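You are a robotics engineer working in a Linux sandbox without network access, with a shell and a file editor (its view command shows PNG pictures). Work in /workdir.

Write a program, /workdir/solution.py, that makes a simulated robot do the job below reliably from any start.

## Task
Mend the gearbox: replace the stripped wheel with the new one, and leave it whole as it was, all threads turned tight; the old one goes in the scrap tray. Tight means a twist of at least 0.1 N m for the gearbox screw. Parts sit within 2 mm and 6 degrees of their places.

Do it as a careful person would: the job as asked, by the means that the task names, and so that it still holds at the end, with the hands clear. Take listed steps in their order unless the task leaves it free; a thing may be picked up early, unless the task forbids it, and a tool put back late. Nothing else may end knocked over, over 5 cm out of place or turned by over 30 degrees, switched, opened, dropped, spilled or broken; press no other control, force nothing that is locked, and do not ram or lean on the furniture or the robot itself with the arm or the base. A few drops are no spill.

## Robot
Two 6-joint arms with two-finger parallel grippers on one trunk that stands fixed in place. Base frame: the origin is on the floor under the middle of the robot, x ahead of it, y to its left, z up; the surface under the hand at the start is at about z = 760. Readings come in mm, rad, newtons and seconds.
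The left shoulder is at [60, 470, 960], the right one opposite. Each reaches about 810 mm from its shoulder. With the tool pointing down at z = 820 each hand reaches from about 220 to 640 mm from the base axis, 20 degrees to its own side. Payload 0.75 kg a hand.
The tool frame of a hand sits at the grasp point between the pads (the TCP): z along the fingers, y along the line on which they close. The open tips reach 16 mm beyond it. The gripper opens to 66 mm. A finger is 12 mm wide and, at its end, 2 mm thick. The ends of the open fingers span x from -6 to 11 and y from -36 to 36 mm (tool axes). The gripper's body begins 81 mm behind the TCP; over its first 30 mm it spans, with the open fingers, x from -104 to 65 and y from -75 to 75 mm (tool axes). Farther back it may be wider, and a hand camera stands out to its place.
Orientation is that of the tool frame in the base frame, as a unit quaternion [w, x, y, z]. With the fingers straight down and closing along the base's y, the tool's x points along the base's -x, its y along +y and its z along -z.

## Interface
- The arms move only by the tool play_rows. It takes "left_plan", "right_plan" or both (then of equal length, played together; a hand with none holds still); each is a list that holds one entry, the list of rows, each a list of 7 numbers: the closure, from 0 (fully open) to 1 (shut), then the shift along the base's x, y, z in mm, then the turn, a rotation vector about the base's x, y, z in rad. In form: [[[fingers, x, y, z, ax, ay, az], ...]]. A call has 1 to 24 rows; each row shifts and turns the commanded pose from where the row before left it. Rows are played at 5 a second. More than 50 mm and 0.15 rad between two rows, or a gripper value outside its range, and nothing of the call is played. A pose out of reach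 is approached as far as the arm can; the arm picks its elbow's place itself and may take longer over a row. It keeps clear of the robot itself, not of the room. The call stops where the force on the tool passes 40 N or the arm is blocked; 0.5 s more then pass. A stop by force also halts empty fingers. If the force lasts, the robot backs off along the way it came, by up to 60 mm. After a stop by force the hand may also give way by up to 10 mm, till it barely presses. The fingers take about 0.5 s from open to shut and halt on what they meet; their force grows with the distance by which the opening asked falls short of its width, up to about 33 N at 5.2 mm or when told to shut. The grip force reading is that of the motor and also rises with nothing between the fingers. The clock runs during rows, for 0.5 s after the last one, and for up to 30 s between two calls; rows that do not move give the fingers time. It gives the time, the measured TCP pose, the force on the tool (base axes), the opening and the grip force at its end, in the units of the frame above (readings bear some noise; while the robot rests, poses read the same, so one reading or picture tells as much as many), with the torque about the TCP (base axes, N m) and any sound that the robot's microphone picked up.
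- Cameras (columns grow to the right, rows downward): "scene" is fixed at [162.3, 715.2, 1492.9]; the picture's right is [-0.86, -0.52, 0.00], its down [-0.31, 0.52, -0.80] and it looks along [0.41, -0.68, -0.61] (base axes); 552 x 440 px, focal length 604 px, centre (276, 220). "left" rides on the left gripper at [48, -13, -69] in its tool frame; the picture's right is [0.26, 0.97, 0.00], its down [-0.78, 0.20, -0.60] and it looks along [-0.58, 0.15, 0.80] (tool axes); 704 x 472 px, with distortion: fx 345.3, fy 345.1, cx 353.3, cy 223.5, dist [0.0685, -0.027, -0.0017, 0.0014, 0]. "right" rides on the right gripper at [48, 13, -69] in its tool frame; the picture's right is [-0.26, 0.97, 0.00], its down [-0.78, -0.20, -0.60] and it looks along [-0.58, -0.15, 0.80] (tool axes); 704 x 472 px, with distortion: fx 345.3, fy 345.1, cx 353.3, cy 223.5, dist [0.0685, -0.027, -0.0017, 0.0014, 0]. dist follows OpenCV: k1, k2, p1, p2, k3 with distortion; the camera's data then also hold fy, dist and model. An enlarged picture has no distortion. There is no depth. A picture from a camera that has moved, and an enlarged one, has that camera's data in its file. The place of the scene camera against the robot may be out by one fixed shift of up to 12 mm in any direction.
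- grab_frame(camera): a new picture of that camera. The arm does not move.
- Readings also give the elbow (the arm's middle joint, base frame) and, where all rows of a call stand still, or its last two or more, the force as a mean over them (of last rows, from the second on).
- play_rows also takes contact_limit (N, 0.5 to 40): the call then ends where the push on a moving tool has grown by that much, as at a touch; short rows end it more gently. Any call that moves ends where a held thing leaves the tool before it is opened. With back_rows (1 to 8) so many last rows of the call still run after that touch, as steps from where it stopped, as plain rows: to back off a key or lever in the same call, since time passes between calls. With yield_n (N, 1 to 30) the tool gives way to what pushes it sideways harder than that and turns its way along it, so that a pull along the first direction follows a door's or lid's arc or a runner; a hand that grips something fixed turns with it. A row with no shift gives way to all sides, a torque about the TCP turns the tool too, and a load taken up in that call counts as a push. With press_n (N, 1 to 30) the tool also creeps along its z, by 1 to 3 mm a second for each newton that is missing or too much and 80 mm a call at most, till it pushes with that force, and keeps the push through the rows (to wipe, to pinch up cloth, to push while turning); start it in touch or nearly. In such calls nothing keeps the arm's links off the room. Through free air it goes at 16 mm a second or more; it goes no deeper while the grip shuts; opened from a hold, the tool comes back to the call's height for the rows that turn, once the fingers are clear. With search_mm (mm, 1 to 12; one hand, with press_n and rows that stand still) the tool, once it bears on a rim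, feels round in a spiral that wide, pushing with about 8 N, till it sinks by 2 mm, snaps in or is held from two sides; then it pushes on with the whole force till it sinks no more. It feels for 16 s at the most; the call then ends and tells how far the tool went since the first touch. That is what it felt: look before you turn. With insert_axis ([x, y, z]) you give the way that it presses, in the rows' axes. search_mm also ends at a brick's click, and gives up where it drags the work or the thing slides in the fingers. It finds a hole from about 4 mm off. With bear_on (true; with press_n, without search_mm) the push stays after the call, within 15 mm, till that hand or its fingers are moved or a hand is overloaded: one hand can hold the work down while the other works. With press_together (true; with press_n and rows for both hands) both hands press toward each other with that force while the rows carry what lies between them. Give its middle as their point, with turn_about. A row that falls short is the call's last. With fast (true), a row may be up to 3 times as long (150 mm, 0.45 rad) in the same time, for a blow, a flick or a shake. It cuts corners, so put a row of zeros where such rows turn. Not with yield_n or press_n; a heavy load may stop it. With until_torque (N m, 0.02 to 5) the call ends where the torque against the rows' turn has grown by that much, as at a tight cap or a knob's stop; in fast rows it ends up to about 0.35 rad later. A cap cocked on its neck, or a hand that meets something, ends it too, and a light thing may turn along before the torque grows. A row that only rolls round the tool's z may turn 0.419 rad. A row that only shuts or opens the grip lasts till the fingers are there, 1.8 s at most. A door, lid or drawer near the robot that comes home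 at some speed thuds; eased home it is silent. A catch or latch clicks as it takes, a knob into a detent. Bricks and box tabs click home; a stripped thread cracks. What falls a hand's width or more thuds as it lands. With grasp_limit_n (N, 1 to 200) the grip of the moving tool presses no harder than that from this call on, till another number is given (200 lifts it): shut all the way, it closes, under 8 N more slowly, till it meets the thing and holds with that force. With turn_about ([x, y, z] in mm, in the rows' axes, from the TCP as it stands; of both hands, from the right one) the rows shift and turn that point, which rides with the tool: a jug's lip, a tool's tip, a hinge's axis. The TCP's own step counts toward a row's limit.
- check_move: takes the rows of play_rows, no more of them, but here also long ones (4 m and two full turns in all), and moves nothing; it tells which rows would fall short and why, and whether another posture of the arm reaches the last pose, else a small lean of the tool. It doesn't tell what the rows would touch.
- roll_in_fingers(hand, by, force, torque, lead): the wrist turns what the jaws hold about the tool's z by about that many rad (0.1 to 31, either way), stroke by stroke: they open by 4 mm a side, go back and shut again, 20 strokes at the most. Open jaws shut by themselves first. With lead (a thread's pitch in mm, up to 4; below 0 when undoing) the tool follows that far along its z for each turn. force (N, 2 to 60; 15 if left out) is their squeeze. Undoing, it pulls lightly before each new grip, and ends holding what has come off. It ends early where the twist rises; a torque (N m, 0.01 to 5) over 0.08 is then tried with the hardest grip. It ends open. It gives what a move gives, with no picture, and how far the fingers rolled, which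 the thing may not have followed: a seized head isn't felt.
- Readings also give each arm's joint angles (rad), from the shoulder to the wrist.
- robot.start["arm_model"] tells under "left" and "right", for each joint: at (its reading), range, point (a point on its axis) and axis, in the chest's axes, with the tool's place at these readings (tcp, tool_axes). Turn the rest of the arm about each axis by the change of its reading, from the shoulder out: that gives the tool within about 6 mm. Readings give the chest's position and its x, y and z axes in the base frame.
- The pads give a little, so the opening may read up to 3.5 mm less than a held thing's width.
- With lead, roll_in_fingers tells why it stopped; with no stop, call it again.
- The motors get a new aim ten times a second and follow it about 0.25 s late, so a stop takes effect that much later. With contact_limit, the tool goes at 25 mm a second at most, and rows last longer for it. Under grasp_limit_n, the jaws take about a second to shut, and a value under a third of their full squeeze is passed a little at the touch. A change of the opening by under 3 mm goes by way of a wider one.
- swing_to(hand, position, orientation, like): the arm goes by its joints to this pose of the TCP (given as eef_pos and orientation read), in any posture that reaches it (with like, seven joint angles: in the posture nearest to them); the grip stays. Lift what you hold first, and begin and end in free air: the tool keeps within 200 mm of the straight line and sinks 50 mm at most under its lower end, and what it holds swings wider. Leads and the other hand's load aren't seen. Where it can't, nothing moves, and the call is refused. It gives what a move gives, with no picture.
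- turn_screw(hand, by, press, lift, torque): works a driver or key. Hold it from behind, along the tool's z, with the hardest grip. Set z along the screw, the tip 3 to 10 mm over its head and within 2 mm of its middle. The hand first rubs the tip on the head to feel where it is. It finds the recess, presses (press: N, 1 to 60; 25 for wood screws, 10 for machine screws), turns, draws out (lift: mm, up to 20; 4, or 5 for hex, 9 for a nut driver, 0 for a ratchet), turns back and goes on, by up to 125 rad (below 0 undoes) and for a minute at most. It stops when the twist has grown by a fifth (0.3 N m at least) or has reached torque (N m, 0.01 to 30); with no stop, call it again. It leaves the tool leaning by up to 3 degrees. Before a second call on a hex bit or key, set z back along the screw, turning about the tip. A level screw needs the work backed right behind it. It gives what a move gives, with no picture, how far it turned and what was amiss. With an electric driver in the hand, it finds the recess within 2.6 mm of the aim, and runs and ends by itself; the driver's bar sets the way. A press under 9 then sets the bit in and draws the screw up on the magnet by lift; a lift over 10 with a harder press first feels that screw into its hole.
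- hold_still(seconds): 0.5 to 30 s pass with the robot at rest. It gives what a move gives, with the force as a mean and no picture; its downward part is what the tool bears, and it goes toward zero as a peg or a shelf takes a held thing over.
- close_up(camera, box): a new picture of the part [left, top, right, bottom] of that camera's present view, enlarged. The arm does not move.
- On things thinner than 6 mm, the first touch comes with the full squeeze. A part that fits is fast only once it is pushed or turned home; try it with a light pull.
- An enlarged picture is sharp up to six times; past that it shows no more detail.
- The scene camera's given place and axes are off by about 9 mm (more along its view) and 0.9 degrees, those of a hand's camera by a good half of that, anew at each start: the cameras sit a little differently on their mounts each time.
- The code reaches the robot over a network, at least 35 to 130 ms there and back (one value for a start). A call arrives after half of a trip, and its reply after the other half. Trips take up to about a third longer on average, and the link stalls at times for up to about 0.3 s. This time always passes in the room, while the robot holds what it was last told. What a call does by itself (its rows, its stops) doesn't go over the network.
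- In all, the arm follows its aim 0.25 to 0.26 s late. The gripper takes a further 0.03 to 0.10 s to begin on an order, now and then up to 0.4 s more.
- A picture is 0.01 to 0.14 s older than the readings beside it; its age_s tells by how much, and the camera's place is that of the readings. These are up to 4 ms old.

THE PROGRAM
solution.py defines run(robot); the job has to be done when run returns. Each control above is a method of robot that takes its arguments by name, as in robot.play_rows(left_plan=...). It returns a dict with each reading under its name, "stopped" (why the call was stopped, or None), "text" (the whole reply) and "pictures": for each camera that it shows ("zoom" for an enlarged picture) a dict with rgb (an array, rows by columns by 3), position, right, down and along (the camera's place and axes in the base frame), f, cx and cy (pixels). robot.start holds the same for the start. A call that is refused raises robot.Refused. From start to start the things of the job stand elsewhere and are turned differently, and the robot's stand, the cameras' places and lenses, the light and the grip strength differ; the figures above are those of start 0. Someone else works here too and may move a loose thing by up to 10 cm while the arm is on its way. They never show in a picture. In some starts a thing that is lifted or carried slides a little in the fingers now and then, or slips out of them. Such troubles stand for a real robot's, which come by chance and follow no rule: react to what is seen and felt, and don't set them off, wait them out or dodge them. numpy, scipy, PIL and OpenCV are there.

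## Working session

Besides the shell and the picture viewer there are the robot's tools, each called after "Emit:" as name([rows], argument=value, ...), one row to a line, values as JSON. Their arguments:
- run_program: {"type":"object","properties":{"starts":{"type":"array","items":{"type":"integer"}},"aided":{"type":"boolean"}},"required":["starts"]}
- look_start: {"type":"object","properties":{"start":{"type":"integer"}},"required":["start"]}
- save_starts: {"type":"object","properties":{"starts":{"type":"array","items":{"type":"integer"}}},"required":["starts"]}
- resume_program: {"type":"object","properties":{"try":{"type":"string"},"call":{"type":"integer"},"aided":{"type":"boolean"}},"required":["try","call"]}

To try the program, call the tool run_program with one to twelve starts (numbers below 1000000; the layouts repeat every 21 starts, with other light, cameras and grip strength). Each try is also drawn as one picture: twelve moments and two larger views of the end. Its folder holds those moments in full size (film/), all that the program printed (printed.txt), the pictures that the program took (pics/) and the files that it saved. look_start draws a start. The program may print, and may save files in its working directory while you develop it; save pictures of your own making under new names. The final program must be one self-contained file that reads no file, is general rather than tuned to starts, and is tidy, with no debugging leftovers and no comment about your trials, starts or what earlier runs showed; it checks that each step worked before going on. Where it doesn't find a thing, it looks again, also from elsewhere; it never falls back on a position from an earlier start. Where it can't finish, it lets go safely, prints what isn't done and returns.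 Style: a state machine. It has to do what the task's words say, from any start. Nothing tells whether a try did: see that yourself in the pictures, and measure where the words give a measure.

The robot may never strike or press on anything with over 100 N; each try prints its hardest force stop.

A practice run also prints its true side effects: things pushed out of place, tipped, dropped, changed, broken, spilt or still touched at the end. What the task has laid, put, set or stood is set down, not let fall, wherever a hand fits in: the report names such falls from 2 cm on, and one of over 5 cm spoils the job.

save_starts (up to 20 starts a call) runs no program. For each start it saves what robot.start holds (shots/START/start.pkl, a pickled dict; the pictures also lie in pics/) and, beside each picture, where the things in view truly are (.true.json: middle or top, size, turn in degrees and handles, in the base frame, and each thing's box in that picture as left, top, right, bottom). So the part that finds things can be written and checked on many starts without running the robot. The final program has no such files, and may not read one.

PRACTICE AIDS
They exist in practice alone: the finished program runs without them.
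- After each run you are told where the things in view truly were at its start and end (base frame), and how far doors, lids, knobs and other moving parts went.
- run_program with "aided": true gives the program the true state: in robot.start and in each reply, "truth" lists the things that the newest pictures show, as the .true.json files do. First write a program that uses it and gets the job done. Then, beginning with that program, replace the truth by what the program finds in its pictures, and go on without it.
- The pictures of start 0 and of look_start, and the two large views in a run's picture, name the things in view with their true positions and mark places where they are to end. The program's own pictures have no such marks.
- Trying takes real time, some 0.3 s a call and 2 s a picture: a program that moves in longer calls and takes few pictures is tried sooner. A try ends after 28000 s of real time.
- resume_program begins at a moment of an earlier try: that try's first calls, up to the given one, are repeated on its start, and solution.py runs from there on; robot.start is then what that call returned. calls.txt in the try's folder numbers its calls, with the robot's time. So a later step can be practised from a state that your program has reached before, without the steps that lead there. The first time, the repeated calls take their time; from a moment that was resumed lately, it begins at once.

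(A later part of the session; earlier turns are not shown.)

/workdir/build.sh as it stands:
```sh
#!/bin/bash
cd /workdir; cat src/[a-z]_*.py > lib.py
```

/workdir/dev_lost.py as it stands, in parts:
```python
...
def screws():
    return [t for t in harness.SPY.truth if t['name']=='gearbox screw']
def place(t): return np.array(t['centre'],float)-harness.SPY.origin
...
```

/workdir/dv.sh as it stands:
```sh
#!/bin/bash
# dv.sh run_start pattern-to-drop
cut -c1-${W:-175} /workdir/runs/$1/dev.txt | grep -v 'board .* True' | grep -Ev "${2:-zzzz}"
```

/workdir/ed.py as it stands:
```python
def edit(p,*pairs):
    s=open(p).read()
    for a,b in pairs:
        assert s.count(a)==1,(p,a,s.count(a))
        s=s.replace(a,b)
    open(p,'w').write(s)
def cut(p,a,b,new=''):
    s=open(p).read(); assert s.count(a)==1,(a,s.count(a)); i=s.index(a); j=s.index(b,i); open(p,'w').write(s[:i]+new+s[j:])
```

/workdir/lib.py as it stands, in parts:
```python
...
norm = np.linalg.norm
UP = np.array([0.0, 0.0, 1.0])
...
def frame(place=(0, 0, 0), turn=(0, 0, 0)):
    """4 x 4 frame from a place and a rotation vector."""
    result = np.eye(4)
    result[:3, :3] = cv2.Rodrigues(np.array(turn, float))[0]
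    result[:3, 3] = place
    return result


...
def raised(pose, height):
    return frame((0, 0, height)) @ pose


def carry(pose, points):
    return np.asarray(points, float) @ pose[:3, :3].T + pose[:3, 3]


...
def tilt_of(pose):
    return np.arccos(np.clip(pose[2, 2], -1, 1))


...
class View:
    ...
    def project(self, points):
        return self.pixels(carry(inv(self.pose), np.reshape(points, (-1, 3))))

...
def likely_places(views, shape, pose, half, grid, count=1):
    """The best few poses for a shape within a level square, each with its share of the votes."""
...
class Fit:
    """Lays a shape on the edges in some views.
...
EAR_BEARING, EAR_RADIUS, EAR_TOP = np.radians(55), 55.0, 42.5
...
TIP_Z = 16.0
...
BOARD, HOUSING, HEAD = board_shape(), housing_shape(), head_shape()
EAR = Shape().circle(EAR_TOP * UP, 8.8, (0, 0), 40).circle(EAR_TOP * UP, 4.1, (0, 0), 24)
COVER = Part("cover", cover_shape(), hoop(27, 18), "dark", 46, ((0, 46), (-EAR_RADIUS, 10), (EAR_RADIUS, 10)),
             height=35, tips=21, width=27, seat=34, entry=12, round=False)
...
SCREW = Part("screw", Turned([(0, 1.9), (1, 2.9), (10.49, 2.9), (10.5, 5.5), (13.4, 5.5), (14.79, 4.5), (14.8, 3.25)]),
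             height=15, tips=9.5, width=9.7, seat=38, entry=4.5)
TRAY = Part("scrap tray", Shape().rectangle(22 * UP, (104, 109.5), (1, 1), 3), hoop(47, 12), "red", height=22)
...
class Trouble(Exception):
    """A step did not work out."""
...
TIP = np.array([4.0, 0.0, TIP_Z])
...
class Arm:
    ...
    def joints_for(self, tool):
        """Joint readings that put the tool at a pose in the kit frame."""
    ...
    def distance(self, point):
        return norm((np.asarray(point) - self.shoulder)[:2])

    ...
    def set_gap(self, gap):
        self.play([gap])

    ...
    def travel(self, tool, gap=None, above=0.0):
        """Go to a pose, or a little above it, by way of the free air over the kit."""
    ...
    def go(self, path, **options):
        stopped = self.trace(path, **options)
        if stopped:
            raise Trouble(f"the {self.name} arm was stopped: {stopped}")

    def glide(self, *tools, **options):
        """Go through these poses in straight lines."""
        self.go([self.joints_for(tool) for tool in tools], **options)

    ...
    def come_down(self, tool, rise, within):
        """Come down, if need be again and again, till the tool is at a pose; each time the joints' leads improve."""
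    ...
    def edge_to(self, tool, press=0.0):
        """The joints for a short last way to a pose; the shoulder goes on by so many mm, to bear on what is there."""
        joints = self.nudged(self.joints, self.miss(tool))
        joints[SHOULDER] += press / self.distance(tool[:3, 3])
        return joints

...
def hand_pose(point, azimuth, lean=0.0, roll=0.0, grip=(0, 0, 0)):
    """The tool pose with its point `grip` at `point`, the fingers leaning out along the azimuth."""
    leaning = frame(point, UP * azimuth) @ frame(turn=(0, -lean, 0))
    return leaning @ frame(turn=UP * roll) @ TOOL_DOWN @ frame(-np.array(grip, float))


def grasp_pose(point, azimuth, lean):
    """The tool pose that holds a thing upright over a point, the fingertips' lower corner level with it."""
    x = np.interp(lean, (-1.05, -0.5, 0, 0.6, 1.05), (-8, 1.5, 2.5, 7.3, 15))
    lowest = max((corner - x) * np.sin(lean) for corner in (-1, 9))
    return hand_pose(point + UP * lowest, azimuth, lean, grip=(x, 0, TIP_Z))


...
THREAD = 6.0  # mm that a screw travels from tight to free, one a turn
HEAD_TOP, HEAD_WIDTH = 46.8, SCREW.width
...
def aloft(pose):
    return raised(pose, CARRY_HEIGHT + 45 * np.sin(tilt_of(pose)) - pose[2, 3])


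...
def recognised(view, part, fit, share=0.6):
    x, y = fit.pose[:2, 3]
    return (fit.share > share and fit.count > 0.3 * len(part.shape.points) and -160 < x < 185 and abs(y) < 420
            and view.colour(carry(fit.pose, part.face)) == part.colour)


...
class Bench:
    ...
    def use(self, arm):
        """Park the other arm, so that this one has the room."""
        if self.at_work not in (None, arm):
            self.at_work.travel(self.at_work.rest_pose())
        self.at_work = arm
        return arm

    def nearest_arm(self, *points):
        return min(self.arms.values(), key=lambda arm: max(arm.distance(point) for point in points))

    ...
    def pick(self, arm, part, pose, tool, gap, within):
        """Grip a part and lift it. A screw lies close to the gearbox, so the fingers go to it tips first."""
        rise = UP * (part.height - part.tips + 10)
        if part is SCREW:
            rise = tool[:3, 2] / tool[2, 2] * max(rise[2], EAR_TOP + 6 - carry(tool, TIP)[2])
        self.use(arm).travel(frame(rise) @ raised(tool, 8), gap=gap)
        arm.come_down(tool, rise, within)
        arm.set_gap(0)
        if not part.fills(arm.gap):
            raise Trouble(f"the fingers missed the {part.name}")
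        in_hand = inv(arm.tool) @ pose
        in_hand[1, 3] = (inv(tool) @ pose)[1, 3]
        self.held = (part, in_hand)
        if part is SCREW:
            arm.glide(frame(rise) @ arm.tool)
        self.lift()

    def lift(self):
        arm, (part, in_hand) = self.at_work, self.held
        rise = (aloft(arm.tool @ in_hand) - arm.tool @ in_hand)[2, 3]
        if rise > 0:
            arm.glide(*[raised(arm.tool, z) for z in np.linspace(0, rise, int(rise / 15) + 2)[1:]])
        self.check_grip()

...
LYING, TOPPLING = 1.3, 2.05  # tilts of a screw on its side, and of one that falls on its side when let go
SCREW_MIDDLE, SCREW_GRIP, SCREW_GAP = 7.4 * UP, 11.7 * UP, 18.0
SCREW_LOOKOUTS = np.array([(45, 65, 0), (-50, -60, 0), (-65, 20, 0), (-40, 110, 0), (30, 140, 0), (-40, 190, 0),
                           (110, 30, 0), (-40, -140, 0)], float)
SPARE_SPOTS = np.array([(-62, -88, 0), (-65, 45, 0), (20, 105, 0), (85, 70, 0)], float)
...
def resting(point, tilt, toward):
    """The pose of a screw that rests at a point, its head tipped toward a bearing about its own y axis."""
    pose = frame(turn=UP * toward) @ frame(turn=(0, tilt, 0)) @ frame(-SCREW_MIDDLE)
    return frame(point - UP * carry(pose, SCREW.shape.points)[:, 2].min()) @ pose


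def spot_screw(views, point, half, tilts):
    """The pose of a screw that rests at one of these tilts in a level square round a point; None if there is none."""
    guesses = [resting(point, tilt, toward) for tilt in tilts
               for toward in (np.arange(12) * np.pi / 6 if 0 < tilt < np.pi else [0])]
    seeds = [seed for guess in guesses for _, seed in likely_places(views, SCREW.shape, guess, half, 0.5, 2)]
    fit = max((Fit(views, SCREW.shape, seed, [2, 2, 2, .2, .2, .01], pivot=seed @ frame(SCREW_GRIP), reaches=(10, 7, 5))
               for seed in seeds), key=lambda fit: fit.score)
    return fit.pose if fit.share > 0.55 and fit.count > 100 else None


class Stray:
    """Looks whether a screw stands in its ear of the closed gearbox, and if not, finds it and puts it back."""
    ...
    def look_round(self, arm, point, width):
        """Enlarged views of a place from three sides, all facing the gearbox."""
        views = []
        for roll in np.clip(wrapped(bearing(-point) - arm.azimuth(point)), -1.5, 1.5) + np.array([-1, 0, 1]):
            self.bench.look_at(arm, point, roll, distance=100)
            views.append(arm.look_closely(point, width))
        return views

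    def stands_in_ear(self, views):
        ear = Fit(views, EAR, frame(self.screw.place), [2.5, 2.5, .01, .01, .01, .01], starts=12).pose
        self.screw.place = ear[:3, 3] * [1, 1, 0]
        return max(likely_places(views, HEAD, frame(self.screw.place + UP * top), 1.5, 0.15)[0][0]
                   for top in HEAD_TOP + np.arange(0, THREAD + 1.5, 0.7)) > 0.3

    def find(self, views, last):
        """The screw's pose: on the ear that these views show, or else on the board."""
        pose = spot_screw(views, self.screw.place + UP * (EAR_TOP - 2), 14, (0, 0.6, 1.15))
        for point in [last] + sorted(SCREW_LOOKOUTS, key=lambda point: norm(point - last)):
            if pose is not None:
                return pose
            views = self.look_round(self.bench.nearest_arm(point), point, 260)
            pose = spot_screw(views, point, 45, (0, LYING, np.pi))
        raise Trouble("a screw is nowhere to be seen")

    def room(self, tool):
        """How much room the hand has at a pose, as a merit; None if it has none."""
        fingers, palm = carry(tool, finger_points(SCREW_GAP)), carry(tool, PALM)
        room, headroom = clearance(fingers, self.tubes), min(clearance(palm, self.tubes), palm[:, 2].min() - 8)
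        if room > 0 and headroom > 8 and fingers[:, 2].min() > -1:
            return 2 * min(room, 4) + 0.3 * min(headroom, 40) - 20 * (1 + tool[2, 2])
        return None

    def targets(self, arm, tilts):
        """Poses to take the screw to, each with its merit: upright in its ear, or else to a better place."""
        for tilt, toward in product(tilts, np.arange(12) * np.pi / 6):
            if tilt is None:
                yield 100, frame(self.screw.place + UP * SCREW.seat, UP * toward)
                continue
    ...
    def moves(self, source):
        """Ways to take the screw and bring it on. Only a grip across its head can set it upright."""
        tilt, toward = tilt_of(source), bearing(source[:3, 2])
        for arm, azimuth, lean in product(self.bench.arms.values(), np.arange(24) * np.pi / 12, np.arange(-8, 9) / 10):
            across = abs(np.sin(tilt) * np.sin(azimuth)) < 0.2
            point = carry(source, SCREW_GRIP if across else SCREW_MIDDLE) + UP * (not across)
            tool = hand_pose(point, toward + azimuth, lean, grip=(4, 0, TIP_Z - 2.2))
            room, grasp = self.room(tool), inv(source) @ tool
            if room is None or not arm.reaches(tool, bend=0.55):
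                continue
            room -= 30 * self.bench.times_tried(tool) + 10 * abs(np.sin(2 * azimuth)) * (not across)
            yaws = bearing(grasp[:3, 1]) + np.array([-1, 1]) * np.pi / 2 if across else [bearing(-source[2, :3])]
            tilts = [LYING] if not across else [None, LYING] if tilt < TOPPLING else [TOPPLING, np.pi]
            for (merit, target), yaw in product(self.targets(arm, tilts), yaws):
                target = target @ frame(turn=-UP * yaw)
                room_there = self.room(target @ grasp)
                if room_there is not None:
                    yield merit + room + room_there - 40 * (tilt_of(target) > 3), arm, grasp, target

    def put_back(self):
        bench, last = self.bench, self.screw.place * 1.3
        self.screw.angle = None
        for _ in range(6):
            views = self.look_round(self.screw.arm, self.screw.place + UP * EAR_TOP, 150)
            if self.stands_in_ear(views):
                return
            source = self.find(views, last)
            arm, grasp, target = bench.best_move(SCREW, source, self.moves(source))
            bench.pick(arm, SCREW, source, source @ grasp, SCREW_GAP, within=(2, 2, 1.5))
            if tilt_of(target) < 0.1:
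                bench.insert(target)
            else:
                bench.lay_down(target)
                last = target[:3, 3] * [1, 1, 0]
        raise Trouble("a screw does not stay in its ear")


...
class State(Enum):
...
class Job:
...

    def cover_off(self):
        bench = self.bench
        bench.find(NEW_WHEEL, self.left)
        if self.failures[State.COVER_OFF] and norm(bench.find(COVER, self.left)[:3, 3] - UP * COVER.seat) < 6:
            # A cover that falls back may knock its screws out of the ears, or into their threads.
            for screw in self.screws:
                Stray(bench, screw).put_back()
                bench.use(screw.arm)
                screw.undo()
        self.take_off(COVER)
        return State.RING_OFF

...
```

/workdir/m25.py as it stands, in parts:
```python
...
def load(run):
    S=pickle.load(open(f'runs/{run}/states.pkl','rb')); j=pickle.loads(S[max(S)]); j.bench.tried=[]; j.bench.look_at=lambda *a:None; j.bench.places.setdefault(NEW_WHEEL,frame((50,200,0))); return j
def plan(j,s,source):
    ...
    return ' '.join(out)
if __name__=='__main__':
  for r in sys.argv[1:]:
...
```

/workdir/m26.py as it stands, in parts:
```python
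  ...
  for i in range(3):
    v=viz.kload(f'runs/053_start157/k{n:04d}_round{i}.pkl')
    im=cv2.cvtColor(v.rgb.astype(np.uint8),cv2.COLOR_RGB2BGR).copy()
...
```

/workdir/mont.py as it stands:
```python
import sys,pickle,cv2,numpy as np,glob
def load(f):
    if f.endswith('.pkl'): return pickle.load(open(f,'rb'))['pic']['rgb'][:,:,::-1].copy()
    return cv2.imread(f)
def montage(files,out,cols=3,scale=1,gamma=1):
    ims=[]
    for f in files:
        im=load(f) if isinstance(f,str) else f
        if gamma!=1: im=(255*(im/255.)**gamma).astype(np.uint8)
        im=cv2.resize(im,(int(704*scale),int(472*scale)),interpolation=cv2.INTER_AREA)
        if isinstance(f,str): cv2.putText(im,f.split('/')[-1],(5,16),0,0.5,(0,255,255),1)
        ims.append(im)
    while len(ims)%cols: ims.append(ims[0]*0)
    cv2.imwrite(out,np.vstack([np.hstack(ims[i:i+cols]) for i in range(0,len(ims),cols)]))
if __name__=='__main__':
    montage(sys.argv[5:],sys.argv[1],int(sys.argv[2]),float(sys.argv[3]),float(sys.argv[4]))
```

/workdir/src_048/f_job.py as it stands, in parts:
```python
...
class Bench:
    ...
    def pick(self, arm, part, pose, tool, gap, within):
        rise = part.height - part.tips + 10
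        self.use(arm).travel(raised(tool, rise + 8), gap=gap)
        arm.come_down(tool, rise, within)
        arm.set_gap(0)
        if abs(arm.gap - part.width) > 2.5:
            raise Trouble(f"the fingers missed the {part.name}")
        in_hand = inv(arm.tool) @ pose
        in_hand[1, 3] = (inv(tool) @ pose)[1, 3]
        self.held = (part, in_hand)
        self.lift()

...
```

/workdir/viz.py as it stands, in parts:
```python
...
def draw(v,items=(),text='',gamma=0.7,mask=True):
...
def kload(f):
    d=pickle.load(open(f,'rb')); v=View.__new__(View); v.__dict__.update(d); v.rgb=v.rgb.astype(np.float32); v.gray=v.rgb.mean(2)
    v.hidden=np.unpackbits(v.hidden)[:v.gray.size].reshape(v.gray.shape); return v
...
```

```bash
cd /workdir && f(){ echo "== $1"; W=185 ./dv.sh 054_start$1 'head|land|stroke|ncc|in ear False|screw\? \(.*40.5\) False' | awk -F'[][ ]' -v a=$2 -v b=$3 '$2>=a && $2<=b' | sed -E 's/T\(-?(29|3[0-3]),-?4[3-7],40 y-(89|9[01]) t0\)//; s/ lead \([^)]*\)//'; }; f 179 159 255;  f 179 409 550; f 171 200 440 | grep -v 'spot\|rise'; f 170 199 235; f 172 321 380
```

```text
== 179
[159 245] OUT  T(-80,-84,4 y-10 t74)
[184 270]   screw? (-39.6,-59.1,0.0) True (-76.5,-82.6,7.9) t178 dir 165 n209 s0.64 dev0.4 score 14  T(-80,-84,4 y-10 t74) 10s
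[184 270]   move screw left lean 29 roll 2.1 -> lean 33 roll 0.2 (25.7,101.7,12.0 y84.5 t117.5) 23s
[184 270]   pick screw (-76.2,-82.6,15.3 y-180.0 t178.2) lean 28.6 rel 150 room 44.1 53.5
[188 308]    down x2 miss (-0.2,0.2,-1.2) F [-4.7, 12.0, 6.2] bend 0.86
[191 312]   picked gap 9.7 F [1.2, -3.6, -4.3]
[195 317]   hold screw gap 9.7 (22.3,108.9,109.6) t117  T(19,111,111 y-178 t135)
[196 319]    down x1 miss (-1.5,-0.1,1.4) F [0.3, 1.2, 2.5] bend 0.83
[198 321]   lowered -0.6 (25.3,102.2,11.4 y84.3 t117.2) F [-5.3, 4.0, 7.8] gap 9.7
[198 321]   release screw (25.3,102.2,11.4 y84.3 t117.2)
[225 350]   screw? (25.7,101.7,0.0) True (9.6,111.6,4.9) t73 dir -42 n278 s0.64 dev1.2 score 29  T(9,112,4 y-87 t74) 11s
[225 350]   move screw left lean 17 roll -0.0 -> lean 56 roll 2.2 (-31.1,-44.9,38.0 y3.4 t0.0) 7s
[225 350]   pick screw (4.4,116.3,2.8 y-30.6 t72.9) lean 17.2 rel 56 room 9.3 10.2
[228 374]    down x1 miss (-0.7,-1.5,1.4) F [-4.4, 5.1, 3.7] bend 1.27
[231 377]   picked gap 9.3 F [0.5, -0.9, -5.1]
[234 382]   hold screw gap 9.3 (-31.5,-46.5,82.1) t1  T(-32,-47,81 y-15 t2)
[237 388]    down x3 miss (0.8,-0.4,-0.1) F [-0.4, 2.0, 3.1] bend 1.65
[239 390]   lowered 0.3 (-30.7,-44.2,38.3 y2.1 t1.7) F [-1.9, 6.5, 5.1] gap 9.3
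[239 390]   release screw (-30.7,-44.2,38.3 y2.1 t1.7)
[254 403]   in ear True (-31.6,-45.3,-0.0) moved (-0.5,-0.3,-0.0) n141 s0.73 dev0.6 votes 0.61 top 53.1  T(-32,-45,46 y-16 t0)
[254 403] BACK  T(-32,-45,46 y-16 t0)
== 179
[409 610] OUT  T(-85,-71,4 y166 t74)
[434 636]   screw? (-40.8,-59.0,0.0) True (-82.0,-68.0,6.3) t174 dir -79 n209 s0.57 dev0.9 score -1  T(-85,-71,4 y166 t74) 10s
[434 636]   move screw left lean 6 roll 1.9 -> lean 10 roll -0.0 (-65.0,45.0,15.8 y79.2 t180.0) 9s
[434 636]   pick screw (-82.1,-67.3,13.7 y-179.9 t174.3) lean 5.7 rel 170 room 24.4 42.8
[437 661]    down x1 miss (-0.6,-1.6,-0.8) F [-5.7, 12.4, 6.1] bend 1.21
[440 664]   picked gap 9.4 F [1.0, -1.2, -4.6]
[444 669]   hold screw gap 9.4 (-65.5,45.1,67.9) t180  T(-67,49,66 y101 t74)
[445 671]    down x1 miss (-1.6,0.5,-2.4) F [1.2, 0.0, 3.5] bend 1.84
[447 673]   lowered -1.2 (-63.8,44.7,14.6 y79.1 t179.7) F [0.9, -0.7, 2.8] gap 9.4
[447 673]   release screw (-63.8,44.7,14.6 y79.1 t179.7)
[474 702]   screw? (-65.0,45.0,0.0) True (-64.9,48.8,5.9) t74 dir -68 n298 s0.69 dev1.4 score 22  T(-65,49,4 y67 t74) 11s
[474 702]   move screw left lean 17 roll 1.7 -> lean 17 roll -1.6 (-58.8,41.4,3.5 y158.3 t74.5) 7s
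[474 702]   pick screw (-67.5,55.4,3.8 y-60.2 t73.6) lean 17.2 rel 74 room 8.8 51.9
[477 726]    down x1 miss (0.7,-0.8,0.3) F [-0.9, 2.1, 3.2] bend 1.79
[480 730]   picked gap 13.9 F [0.7, -0.6, -4.9]
[483 734]   hold screw gap 13.9 (-64.2,45.3,121.5) t75  T(-65,45,121 y-113 t87)
[484 736]    down x1 miss (-1.8,0.6,-0.4) F [0.6, 0.5, 2.4] bend 1.79
[486 738]   lowered -0.1 (-59.6,41.9,3.3 y157.9 t73.7) F [-3.7, 3.3, 8.6] gap 13.9
[486 738]   release screw (-59.6,41.9,3.3 y157.9 t73.7)
[513 768]   screw? (-58.8,41.4,0.0) True (-65.6,44.6,4.0) t75 dir 147 n359 s0.84 dev0.5 score 61  T(-66,45,4 y-77 t74) 11s
[513 768]   move screw left lean 23 roll -2.3 -> lean 52 roll 2.1 (-32.1,-44.6,38.0 y0.8 t0.0) 7s
[513 768]   pick screw (-59.6,40.7,2.1 y150.1 t75.3) lean 22.9 rel 52 room 32.4 40.5
[517 797]    down x2 miss (1.3,-0.6,0.8) F [-2.7, 2.2, 6.6] bend 2.09
[520 801]   picked gap 9.6 F [-0.6, -1.6, -4.7]
[523 805]   hold screw gap 9.6 (-33.2,-44.0,81.0) t0  T(-35,-45,78 y136 t9)
[524 807]    down x1 miss (-0.3,0.1,1.7) F [0.5, 2.2, 3.7] bend 1.65
[526 809]   lowered 2.6 (-30.4,-44.1,40.6 y1.2 t0.5) F [-4.3, 10.2, 10.1] gap 9.7
[528 811]   hold screw gap 9.7 (-27.6,-40.7,80.4) t1  T(-29,-41,78 y137 t4)
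[531 817]    down x3 miss (-0.3,0.5,-0.4) F [1.4, -0.5, 3.5] bend 1.65
[533 819]   lowered 2.6 (-30.8,-43.9,40.6 y0.2 t1.2) F [-2.1, 5.6, 9.7] gap 9.7
[535 820]   hold screw gap 9.7 (-30.4,-41.4,81.8) t1  T(-32,-42,79 y135 t4)
[536 822]    down x1 miss (0.3,0.3,0.2) F [-1.3, 1.9, 2.8] bend 1.65
[538 824]   lowered 2.6 (-31.0,-43.8,40.6 y-0.0 t1.4) F [-5.6, 6.0, 7.6] gap 9.7
[540 825]   hold screw gap 9.7 (-30.5,-40.8,82.2) t2 T(29,47,40 y-89 t1) T(-33,-41,80 y131 t2)
[541 827]    down x1 miss (-0.5,0.4,-0.1) F [-0.1, -0.1, 3.4] bend 1.66
[543 829]   lowered 3.0 (-31.3,-43.3,41.0 y0.1 t0.7) F [-1.5, 5.6, 8.4] gap 9.7
[545 831]   hold screw gap 9.7 (-32.0,-42.7,82.3) t1 T(29,48,40 y-89 t1) T(-34,-43,80 y131 t1)
[546 832]    down x1 miss (-0.3,0.3,0.5) F [-0.1, 0.2, 4.4] bend 1.64
[548 834]   lowered 8.1 (-30.2,-47.2,46.0 y-0.1 t1.7) F [-4.1, 7.9, 12.4] gap 9.7
[549 836] the screw does not go down to its place
[550 837] END t 837 cpu 206
== 171
[225 376]    down x2 miss (-1.1,-1.6,0.3) F [0.2, -0.5, 3.0] bend 1.37
[258 427] ===== COVER_OFF
[269 440]   pick cover (-2.7,-0.1,33.9 y55.8 t0.5) lean 9.8 rel 10 room 12.8 68.3
[273 448]    down x2 miss (-1.2,-2.5,-0.5) F [1.4, -0.2, 3.2] bend 1.64
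[275 450]   picked gap 26.6 F [-0.6, -0.8, -5.9]
[279 454] DROP T(29,46,46 y-47 t0) T(-33,-46,46 y-118 t0) T(-2,0,34 y-124 t0)
[279 454] take off the cover: the cover has left the fingers
[280 456] ===== COVER_OFF
[299 474]   in ear True (29.1,46.6,0.0) moved (0.2,-0.5,0.0) n97 s0.51 dev0.2 votes 0.70 top 52.4 T(29,46,46 y-47 t0) T(-33,-46,46 y-118 t0)
[334 515]   in ear True (-32.4,-45.7,-0.0) moved (-0.7,0.1,-0.0) n134 s0.70 dev0.5 votes 0.57 top 53.1 T(29,45,46 y-45 t0) T(-32,-46,46 y-118 t0)
[367 562]   pick cover (-2.1,-0.1,34.1 y55.7 t0.6) lean 10.0 rel 10 room 12.9 68.2
[370 568]    down x1 miss (-0.1,0.5,0.1) F [2.2, -0.5, 3.7] bend 1.64
[372 570]   picked gap 26.6 F [-0.2, 0.1, -5.3]
[376 574] DROP T(31,45,46 y-37 t0) T(-29,-39,47 y-122 t73) T(0,0,34 y-125 t0)
[376 574] take off the cover: the cover has left the fingers
[377 575] ===== COVER_OFF
[396 593]   screw? (27.0,44.3,40.5) True (31.3,43.0,46.3) t32 dir 90 n218 s0.63 dev0.7 score 19 T(31,45,46 y-37 t0) T(-29,-39,47 y-122 t73) 6s
[396 593]   move screw left lean 17 roll 2.0 -> lean 14 roll -1.6 (27.0,44.3,38.0 y-119.7 t0.0) 5s
[396 593]   pick screw (31.3,39.1,39.9 y90.1 t31.6) lean 17.2 rel 14 room 6.3 72.8
[400 612]    down x2 miss (0.9,0.3,0.3) F [2.7, 0.4, 3.0] bend 1.76
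[403 616]   picked gap 9.8 F [-0.5, 0.6, -5.1]
[406 620]   hold screw gap 9.8 (30.4,44.5,86.0) t0 T(29,42,86 y118 t32) T(-31,-38,47 y-121 t72)
[409 626]    down x3 miss (0.4,-0.4,1.3) F [-1.3, 1.7, 2.1] bend 1.59
[411 628]   lowered 3.8 (26.4,45.0,41.8 y-119.7 t0.6) F [-9.3, 8.4, 12.9] gap 9.8
[413 630]   hold screw gap 9.8 (27.4,45.0,83.1) t0 T(26,43,84 y118 t32) T(-31,-37,47 y-120 t72)
[414 631]    down x1 miss (0.7,0.6,0.2) F [-0.8, 1.3, 3.4] bend 1.59
[416 633]   lowered 4.0 (28.4,44.2,42.0 y-119.7 t0.5) F [-8.0, 7.5, 10.3] gap 9.8
[418 635]   hold screw gap 9.8 (29.2,44.3,82.4) t1 T(28,42,84 y117 t32) T(-31,-37,47 y-120 t72)
[419 636]    down x1 miss (-0.3,-1.2,-1.7) F [2.1, -0.1, 2.6] bend 1.60
[421 638]   lowered 3.8 (28.4,43.6,41.8 y-119.1 t0.5) F [-5.8, 5.2, 11.0] gap 9.8
[423 640]   hold screw gap 9.8 (28.8,43.9,82.9) t0 T(27,42,84 y119 t33) T(-31,-37,47 y-120 t72)
[424 641]    down x1 miss (0.2,0.1,2.5) F [-3.2, 2.4, 1.7] bend 1.60
[426 643]   lowered 3.4 (26.8,45.4,41.4 y-119.9 t0.7) F [-9.7, 9.9, 10.4] gap 9.8
[428 645]   hold screw gap 9.8 (28.5,45.5,82.6) t1 T(27,43,84 y119 t38) T(-31,-37,47 y-120 t72)
[431 651]    down x3 miss (-0.2,-0.5,-1.9) F [2.1, -0.1, 3.2] bend 1.60
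[433 653]   lowered 3.3 (26.1,43.8,41.3 y-118.8 t0.5) F [-9.5, 9.0, 11.2] gap 9.8
[434 654] take off the cover: the screw does not go down to its place
[435 655] END t 655 cpu 37
== 170
[199 359] DROP T(77,24,7 y32 t180) T(-10,-56,4 y86 t74) T(0,2,34 y-125 t0)
[199 359] take off the cover: the cover has left the fingers
[200 361] ===== COVER_OFF
[203 365]   spot new wheel 25 (-7.3,223.8,-0.4 y-2.2 t0.3) n113 s0.94 dev1.2 light T(-8,224,0 y82 t0) 0.2s
[207 370]   spot cover 25 (-0.3,2.3,33.8 y54.4 t0.4) n114 s0.71 dev0.6 dark T(0,2,34 y-125 t0) 1.1s
[233 406]   screw? (42.6,62.4,0.0) True (77.4,23.6,6.7) t179 dir -148 n268 s0.79 dev0.4 score 91 T(77,24,7 y32 t180) 12s
[233 406] take off the cover: the screw lies where no hand can take it
[234 421] ===== COVER_OFF
== 172
[321 505] DROP T(31,46,47 y-18 t33) T(-28,-48,48 y-6 t29) T(1,0,33 y-123 t5)
[321 505] take off the cover: the cover has left the fingers
[322 507] ===== COVER_OFF
[325 510]   spot new wheel 25 (125.6,251.4,-0.5 y-1.9 t0.3) n112 s0.93 dev1.2 light T(125,252,0 y99 t0) 0.1s
[329 515]   spot cover 25 (2.6,-0.1,37.9 y56.8 t4.5) n131 s0.84 dev1.1 dark T(1,0,33 y-123 t5) 0.6s
[341 525]   in ear True (32.3,44.8,0.0) moved (-0.6,0.2,0.0) n86 s0.45 dev0.2 votes 0.30 top 47.5 T(31,46,47 y-18 t33) T(-28,-48,48 y-6 t29)
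[347 532]   rise 0.30 top 47.10 (30.8,49.4,0.0) T(31,46,57 y-18 t33) T(-28,-48,57 y-6 t29)
[351 537] take off the cover: a screw is not where it was
[352 539] ===== COVER_OFF
[356 543]   spot new wheel 25 (125.7,251.3,-0.5 y-2.6 t0.2) n111 s0.93 dev1.2 light T(125,252,0 y99 t0) 0.1s
[360 548]   spot cover 25 (2.9,0.0,38.5 y56.7 t4.5) n126 s0.78 dev0.9 dark T(1,0,33 y-123 t5) 0.7s
[372 558]   in ear True (28.8,48.6,-0.0) moved (-2.0,-0.7,-0.0) n99 s0.52 dev0.9 votes 0.37 top 53.1 T(31,46,47 y-18 t33) T(-28,-48,48 y-6 t29)
[378 565] take off the cover: two views of a screw disagree
[379 566] ===== COVER_OFF
```

```bash
cd /workdir && cat > m27.py <<'E'
from viz import *
import glob,time,sys,lib
def cases():
    out=[]; seen=set()
    for f in sorted(glob.glob('runs/05[3-9]_start*/k*_round0.pkl')):
        v=kload(f); p=v.point; half=14 if v.width==150 else 48
        tr=[t for t in v.truth if np.abs(t[0][:2]-p[:2]).max()<half and (t[0][2]>30)==(v.width==150)]
        key=(f.split('/')[1],v.width,tuple((p[:2]/8).round()),tuple(tr[0][0]) if tr else None)
        if key in seen: continue
        seen.add(key); out.append((f,tr[0] if tr else None))
    return out
def views(f): return [kload(f.replace('round0',f'round{i}')) for i in range(3)]
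if __name__=='__main__':
    C=cases(); print(len(C)); ims=[]
    for f,t in C:
        vs=views(f)
        if t is None: continue
        print(f,vs[0].width,t)
        if f.split('/')[1][-3:]+f[-15:-11] in('1760265','1790184','1790434','1710396','1720341','1740169'):
            row=[]
            for v in vs:
                c=v.project(t[0])[0].astype(int); h=60*260//v.width; im=cv2.copyMakeBorder(draw(v),h,h,h,h,0)[c[1]:c[1]+2*h,c[0]:c[0]+2*h]; row.append(cv2.resize(im,(240,240)))
            ims.append(np.hstack(row))
    cv2.imwrite('v/m.png',np.vstack([np.hstack(ims[i:i+2]) for i in range(0,len(ims)-1,2)]))
    pickle.dump(C,open('cases.pkl','wb'))
E
python3 m27.py
```

```text
51
runs/053_start157/k0335_round0.pkl 260 (array([30., 59.,  7.]), 105.0, 0)
runs/053_start157/k0414_round0.pkl 260 (array([-48., -54.,   7.]), -42.0, 0)
runs/053_start157/k0445_round0.pkl 150 (array([-31., -46.,  46.]), -45.0, 0)
runs/054_start170/k0233_round0.pkl 260 (array([77., 24.,  7.]), 32.0, 180)
runs/054_start171/k0299_round0.pkl 150 (array([29., 46., 46.]), -47.0, 0)
runs/054_start171/k0334_round0.pkl 150 (array([-32., -46.,  46.]), -118.0, 0)
runs/054_start171/k0396_round0.pkl 150 (array([31., 45., 46.]), -37.0, 0)
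runs/054_start172/k0259_round0.pkl 150 (array([32., 45., 46.]), -16.0, 0)
runs/054_start172/k0290_round0.pkl 150 (array([-31., -45.,  46.]), -7.0, 0)
runs/054_start172/k0341_round0.pkl 150 (array([31., 46., 47.]), -18.0, 33)
runs/054_start173/k0161_round0.pkl 260 (array([-76., -86.,   4.]), -91.0, 74)
runs/054_start173/k0188_round0.pkl 150 (array([-31., -44.,  46.]), 16.0, 0)
runs/054_start173/k0220_round0.pkl 150 (array([-34., -48.,  47.]), -22.0, 74)
runs/054_start173/k0248_round0.pkl 150 (array([-33., -46.,  46.]), 165.0, 0)
runs/054_start173/k0292_round0.pkl 260 (array([-43., -65.,   4.]), 153.0, 75)
runs/054_start173/k0367_round0.pkl 260 (array([-67., -77.,   4.]), -70.0, 73)
runs/054_start174/k0169_round0.pkl 260 (array([59., 64.,  4.]), 18.0, 74)
runs/054_start174/k0205_round0.pkl 260 (array([70., 64.,  4.]), -7.0, 74)
runs/054_start174/k0239_round0.pkl 260 (array([72., 63.,  4.]), -77.0, 74)
runs/054_start175/k0163_round0.pkl 260 (array([-53., -79.,   4.]), 143.0, 74)
runs/054_start175/k0198_round0.pkl 260 (array([-53., -63.,   4.]), -107.0, 75)
runs/054_start176/k0182_round0.pkl 260 (array([43., 55.,  5.]), 123.0, 82)
runs/054_start176/k0220_round0.pkl 150 (array([29., 47., 46.]), 55.0, 0)
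runs/054_start176/k0265_round0.pkl 260 (array([51., 88.,  4.]), -161.0, 75)
runs/054_start176/k0330_round0.pkl 260 (array([-61.,  42.,   4.]), -121.0, 75)
runs/054_start179/k0184_round0.pkl 260 (array([-80., -84.,   4.]), -10.0, 74)Traceback (most recent call last):
  File "/workdir/m27.py", line 22, in <module>
    c=v.project(t[0])[0].astype(int); h=60*260//v.width; im=cv2.copyMakeBorder(draw(v),h,h,h,h,0)[c[1]:c[1]+2*h,c[0]:c[0]+2*h]; row.append(cv2.resize(im,(240,240)))
                                                                                                                                           ~~~~~~~~~~^^^^^^^^^^^^^^
cv2.error: OpenCV(4.12.0) /io/opencv/modules/imgproc/src/resize.cpp:4208: error: (-215:Assertion failed) !ssize.empty() in function 'resize'
```

View /workdir/v/m.png

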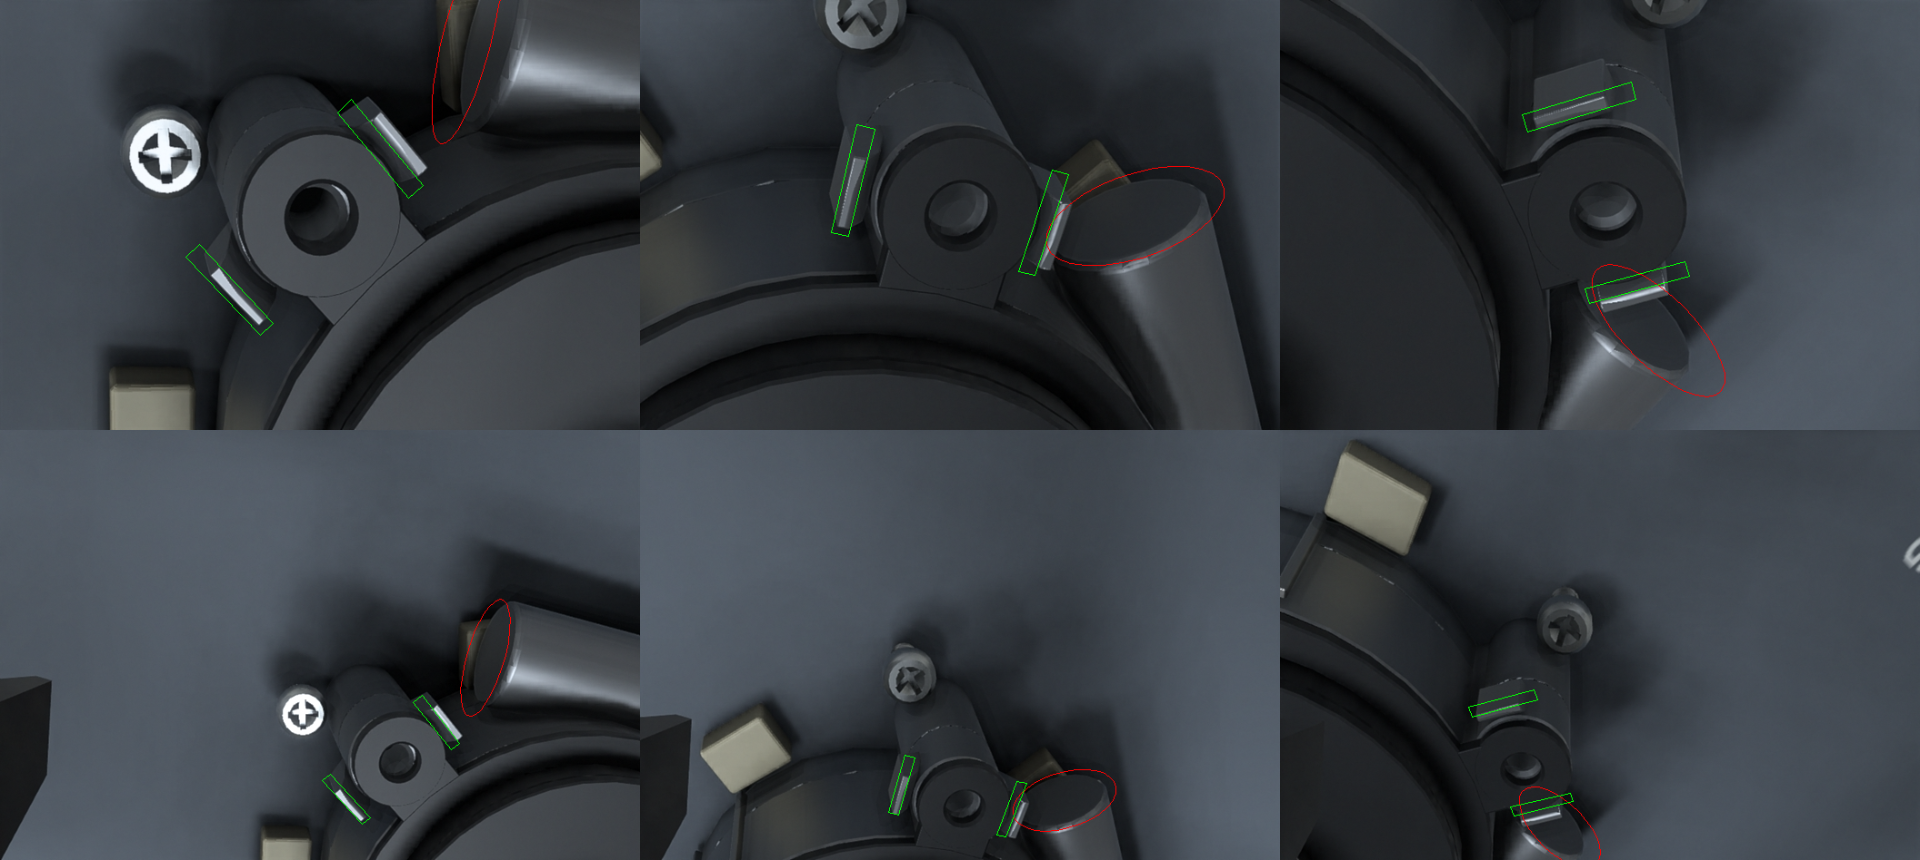

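```bash
cd /workdir && python3 - <<'E'
from ed import *
edit('src/f_job.py',
('''        """Grip a part and lift it. A screw lies close to the gearbox, so the fingers go to it tips first."""
        rise = UP * (part.height - part.tips + 10)
        if part is SCREW:
            rise = tool[:3, 2] / tool[2, 2] * max(rise[2], EAR_TOP + 6 - carry(tool, TIP)[2])
        self.use(arm).travel(frame(rise) @ raised(tool, 8), gap=gap)
        arm.come_down(tool, rise, within)
        arm.set_gap(0)
''','''        rise = part.height - part.tips + 10
        self.use(arm).travel(raised(tool, rise + 8), gap=gap)
        arm.come_down(tool, UP * rise, within)
        self.grip(part, pose, tool)
        self.lift()

    def grip(self, part, pose, tool):
        arm = self.at_work
        arm.set_gap(0)
'''),
('''        if part is SCREW:
            arm.glide(frame(rise) @ arm.tool)
        self.lift()
''',''))
edit('src/c_models.py',('height=15, tips=9.5, width=9.7, seat=38, entry=4.5)','footprint=((0, 20),), height=15, tips=9.5, width=9.7, seat=38, entry=6.5)'))
cut('src/g_strays.py','    def stands_in_ear','    def room','''    def stands_in_ear(self, views):
        """Whether the screw stands upright in its hole; either way, this tells where the hole is."""
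        votes, pose = max((likely_places(views, HEAD, frame(self.screw.place + UP * top), 4, 0.15)[0]
                           for top in HEAD_TOP + np.arange(0, THREAD + 1.5, 0.7)), key=lambda place: place[0])
        if votes < 0.43:
            pose = Fit(views, EAR, frame(self.screw.place), [2.5, 2.5, .01, .01, .01, .01], starts=24).pose
        self.screw.place = pose[:3, 3] * [1, 1, 0]
        return votes >= 0.43

    def spot_on_board(self, point):
        """A wide look round a point, then a narrow one at what seems to be the screw."""
        for width, half in ((260, 45), (150, 10)):
            views = self.look_round(self.bench.nearest_arm(point), point, width)
            pose = spot_screw(views, point, half, (0, LYING, np.pi))
            if pose is None:
                break
            point = carry(pose, SCREW_MIDDLE) * [1, 1, 0]
        return pose

    def find(self, views, last):
        """The screw's pose: on the ear that these views show, or else on the board."""
        pose = spot_screw(views, self.screw.place + UP * (EAR_TOP - 2), 14, (0, 0.6, 1.15), share=0.6)
        for point in [last] + sorted(SCREW_LOOKOUTS, key=lambda point: norm(point - last)):
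            pose = self.spot_on_board(point) if pose is None else pose
        if pose is None:
            raise Trouble("a screw is nowhere to be seen")
        return pose

''')
edit('src/g_strays.py',
('def spot_screw(views, point, half, tilts):','def spot_screw(views, point, half, tilts, share=0.53):'),
('fit.share > 0.55 and','fit.share > share and'),
('11.7 * UP, 18.0','11.7 * UP, 21.0'),
('(110, 30, 0), (-40, -140, 0)]','(110, 30, 0), (-40, -140, 0), (0, -90, 0)]'),
('''            point = carry(source, SCREW_GRIP if across else SCREW_MIDDLE) + UP * (not across)
            tool = hand_pose(point, toward + azimuth, lean, grip=(4, 0, TIP_Z - 2.2))
''','''            x, y, z = carry(source, SCREW_GRIP if across else SCREW_MIDDLE)
            tips = max(z - 3 - 3 * np.sin(tilt), (EAR_TOP + 1) * (z > EAR_TOP))
            tool = grasp_pose(np.array([x, y, tips]), toward + azimuth, lean)
'''),
('''    def put_back(self):
''','''    def pick(self, arm, source, tool):
        """Come in tips first, past the gearbox; pause over the screw, stand the tips beside it and shut them."""
        back = tool[:3, 2] / tool[2, 2]
        pause, rise = frame(11 * back) @ tool, back * max(12, EAR_TOP - 4 - carry(tool, TIP)[2])
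        self.bench.use(arm).travel(frame(rise) @ raised(pause, 8), gap=SCREW_GAP)
        arm.come_down(pause, rise, within=(1.8, 1.8, 2.5))
        arm.glide(tool)
        arm.go([arm.edge_to(tool, press=1.5)])
        self.bench.grip(SCREW, source, tool)
        arm.glide(frame(rise) @ pause)
        self.bench.lift()

    def put_back(self):
'''),
('bench.pick(arm, SCREW, source, source @ grasp, SCREW_GAP, within=(2, 2, 1.5))','self.pick(arm, source, source @ grasp)'))
edit('src/h_states.py',
('''        if self.failures[State.COVER_OFF] and norm(bench.find(COVER, self.left)[:3, 3] - UP * COVER.seat) < 6:
''','''        if self.failures[State.COVER_OFF] and self.has_fallen_shut():
'''),
('''    def cover_off(self):
''','''    def has_fallen_shut(self):
        cover = self.bench.find(COVER, self.left)
        return norm((cover[:3, 3] - UP * COVER.seat) * [1, 1, 3]) < 7 and tilt_of(cover) < 0.04

    def cover_off(self):
'''))
E
./build.sh; awk 'length>120' lib.py
cat > m28.py <<'E'
from m27 import *
FITS=[]
old=Fit.__init__
def init(s,*a,**k): old(s,*a,**k); FITS.append(s)
Fit.__init__=init
for f,t in cases():
    vs=views(f); v=vs[0]
    if v.width!=150 or v.point[2]<10: continue
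    votes,pose=max((likely_places(vs, HEAD, frame(v.ear + UP * top), 4, 0.15)[0] for top in HEAD_TOP + np.arange(0, THREAD + 1.5, 0.7)), key=lambda place: place[0])
    e=Fit(vs, EAR, frame(v.ear), [2.5, 2.5, .01, .01, .01, .01], starts=24)
    print(f[5:23],t,'votes %.2f'%votes,pose[:3,3],'ear',e.pose[:2,3],'%.2f'%e.share)
E
python3 m28.py; grep -h 'screw? .*40.5)' runs/05[34]*/dev.txt | awk '{print $5,$7,$11,$14}' | sort | uniq -c | sort -k4 | tr '\n' ';'
```

```text
053_start157/k0323 None votes 0.24 [32.77 45.3  46.8 ] ear [32.5  43.45] 0.81
053_start157/k0402 None votes 0.23 [-29.97 -48.14  51.7 ] ear [-30.47 -46.05] 0.85
053_start157/k0445 (array([-31., -46.,  46.]), -45.0, 0) votes 0.56 [-31.22 -46.05  52.4 ] ear [-31.27 -45.24] 0.64
054_start170/k0221 None votes 0.23 [30.37 47.25 46.8 ] ear [31.98 47.59] 0.77
054_start171/k0299 (array([29., 46., 46.]), -47.0, 0) votes 0.70 [29.81 45.25 52.4 ] ear [29.46 45.3 ] 0.68
054_start171/k0334 (array([-32., -46.,  46.]), -118.0, 0) votes 0.56 [-32.18 -45.65  53.1 ] ear [-32.38 -45.7 ] 0.70
054_start171/k0396 (array([31., 45., 46.]), -37.0, 0) votes 0.71 [31.22 45.05 52.4 ] ear [31.61 44.85] 0.58
054_start172/k0259 (array([32., 45., 46.]), -16.0, 0) votes 0.68 [32.49 44.86 53.1 ] ear [32.51 44.56] 0.60
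054_start172/k0290 (array([-31., -45.,  46.]), -7.0, 0) votes 0.56 [-30.53 -44.66  51.7 ] ear [-30.73 -44.86] 0.66
054_start172/k0341 (array([31., 46., 47.]), -18.0, 33) votes 0.37 [28.97 45.38 53.1 ] ear [31.99 43.34] 0.46
054_start173/k0149 None votes 0.20 [-30.5  -47.79  49.6 ] ear [-31.47 -43.91] 0.84
054_start173/k0188 (array([-31., -44.,  46.]), 16.0, 0) votes 0.59 [-31.32 -44.06  53.1 ] ear [-32.17 -44.98] 0.50
054_start173/k0220 (array([-34., -48.,  47.]), -22.0, 74) votes 0.22 [-29.85 -47.89  46.8 ] ear [-33.05 -46.23] 0.67
054_start173/k0248 (array([-33., -46.,  46.]), 165.0, 0) votes 0.62 [-32.9  -46.23  52.4 ] ear [-33.08 -46.36] 0.56
054_start174/k0155 None votes 0.24 [29.67 47.45 46.8 ] ear [32.09 47.14] 0.87
054_start175/k0151 None votes 0.22 [-32.22 -46.02  46.8 ] ear [-31.09 -44.41] 0.77
054_start175/k0186 None votes 0.21 [-32.74 -46.35  46.8 ] ear [-31.05 -44.1 ] 0.81
054_start176/k0170 None votes 0.21 [28.01 49.36 46.8 ] ear [29.25 46.47] 0.85
054_start176/k0220 (array([29., 47., 46.]), 55.0, 0) votes 0.71 [29.27 47.61 53.8 ] ear [29.45 47.3 ] 0.69
054_start179/k0172 None votes 0.21 [-30.64 -47.25  51.  ] ear [-31.22 -45.22] 0.88
054_start179/k0254 (array([-32., -45.,  46.]), -16.0, 0) votes 0.60 [-31.59 -45.24  53.1 ] ear [-31.64 -45.26] 0.73
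054_start179/k0286 (array([-30., -42.,  46.]), -32.0, 57) votes 0.28 [-33.09 -44.96  46.8 ] ear [-31.78 -45.01] 0.77
      1 False t37 s0.30 -35;      1 False t27 s0.35 -28;      1 False t32 s0.35 -33;      1 False t36 s0.36 -32;      1 False t37 s0.39 -29;      1 False t65 s0.42 -24;      1 False t80 s0.43 -26;      1 False t74 s0.44 -22;      1 False t70 s0.44 -23;      1 False t69 s0.44 -27;      1 False t71 s0.44 -30;      1 False t6 s0.45 -24;      1 False t65 s0.46 -24;      1 False t68 s0.46 -3;      1 False t69 s0.46 -30;      1 False t68 s0.47 -18;      1 False t68 s0.47 -19;      1 False t69 s0.48 -23;      1 False t68 s0.48 -9;      1 False t67 s0.49 -24;      1 False t59 s0.49 -9;      1 False t67 s0.51 -22;      1 False t72 s0.52 -12;      1 False t57 s0.52 -13;      1 False t68 s0.52 -19;      1 False t71 s0.53 -11;      1 False t56 s0.53 -17;      1 False t60 s0.53 -21;      1 False t65 s0.54 -18;      1 True t69 s0.57 -9;      1 True t70 s0.61 11;      1 True t32 s0.63 19;      1 True t75 s0.77 38;
```

```bash
cd /workdir && cat > m29.py <<'E'
from m25 import *
j=load('054_start170'); s=j.screws[0]; st=Stray(j.bench,s)
src=resting(np.array([77.,24,0]),np.pi,0)
M=list(st.moves(src)); print(len(M), [a.distance(src[:3,3]) for a in j.bench.arms.values()])
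for m,arm,g,t in sorted(M,key=lambda m:-m[0])[:5]:
    print(m,arm.name,np.degrees(np.pi-tilt_of(src@g)),[round(arm.joints_for(p@g)[2],2) for p in (src,t,aloft(src),aloft(t))])
print(plan(j,s,src)); print(plan(j,j.screws[1],resting(np.array([-10.,-56,0]),LYING,0)),plan(j,j.screws[1],resting(np.array([-10.,-56,0]),LYING,-1.5)))
E
python3 m29.py
```

```text
0 [np.float64(634.4108140976988), np.float64(689.4418782992924)]
NONE
NONE NONE
```

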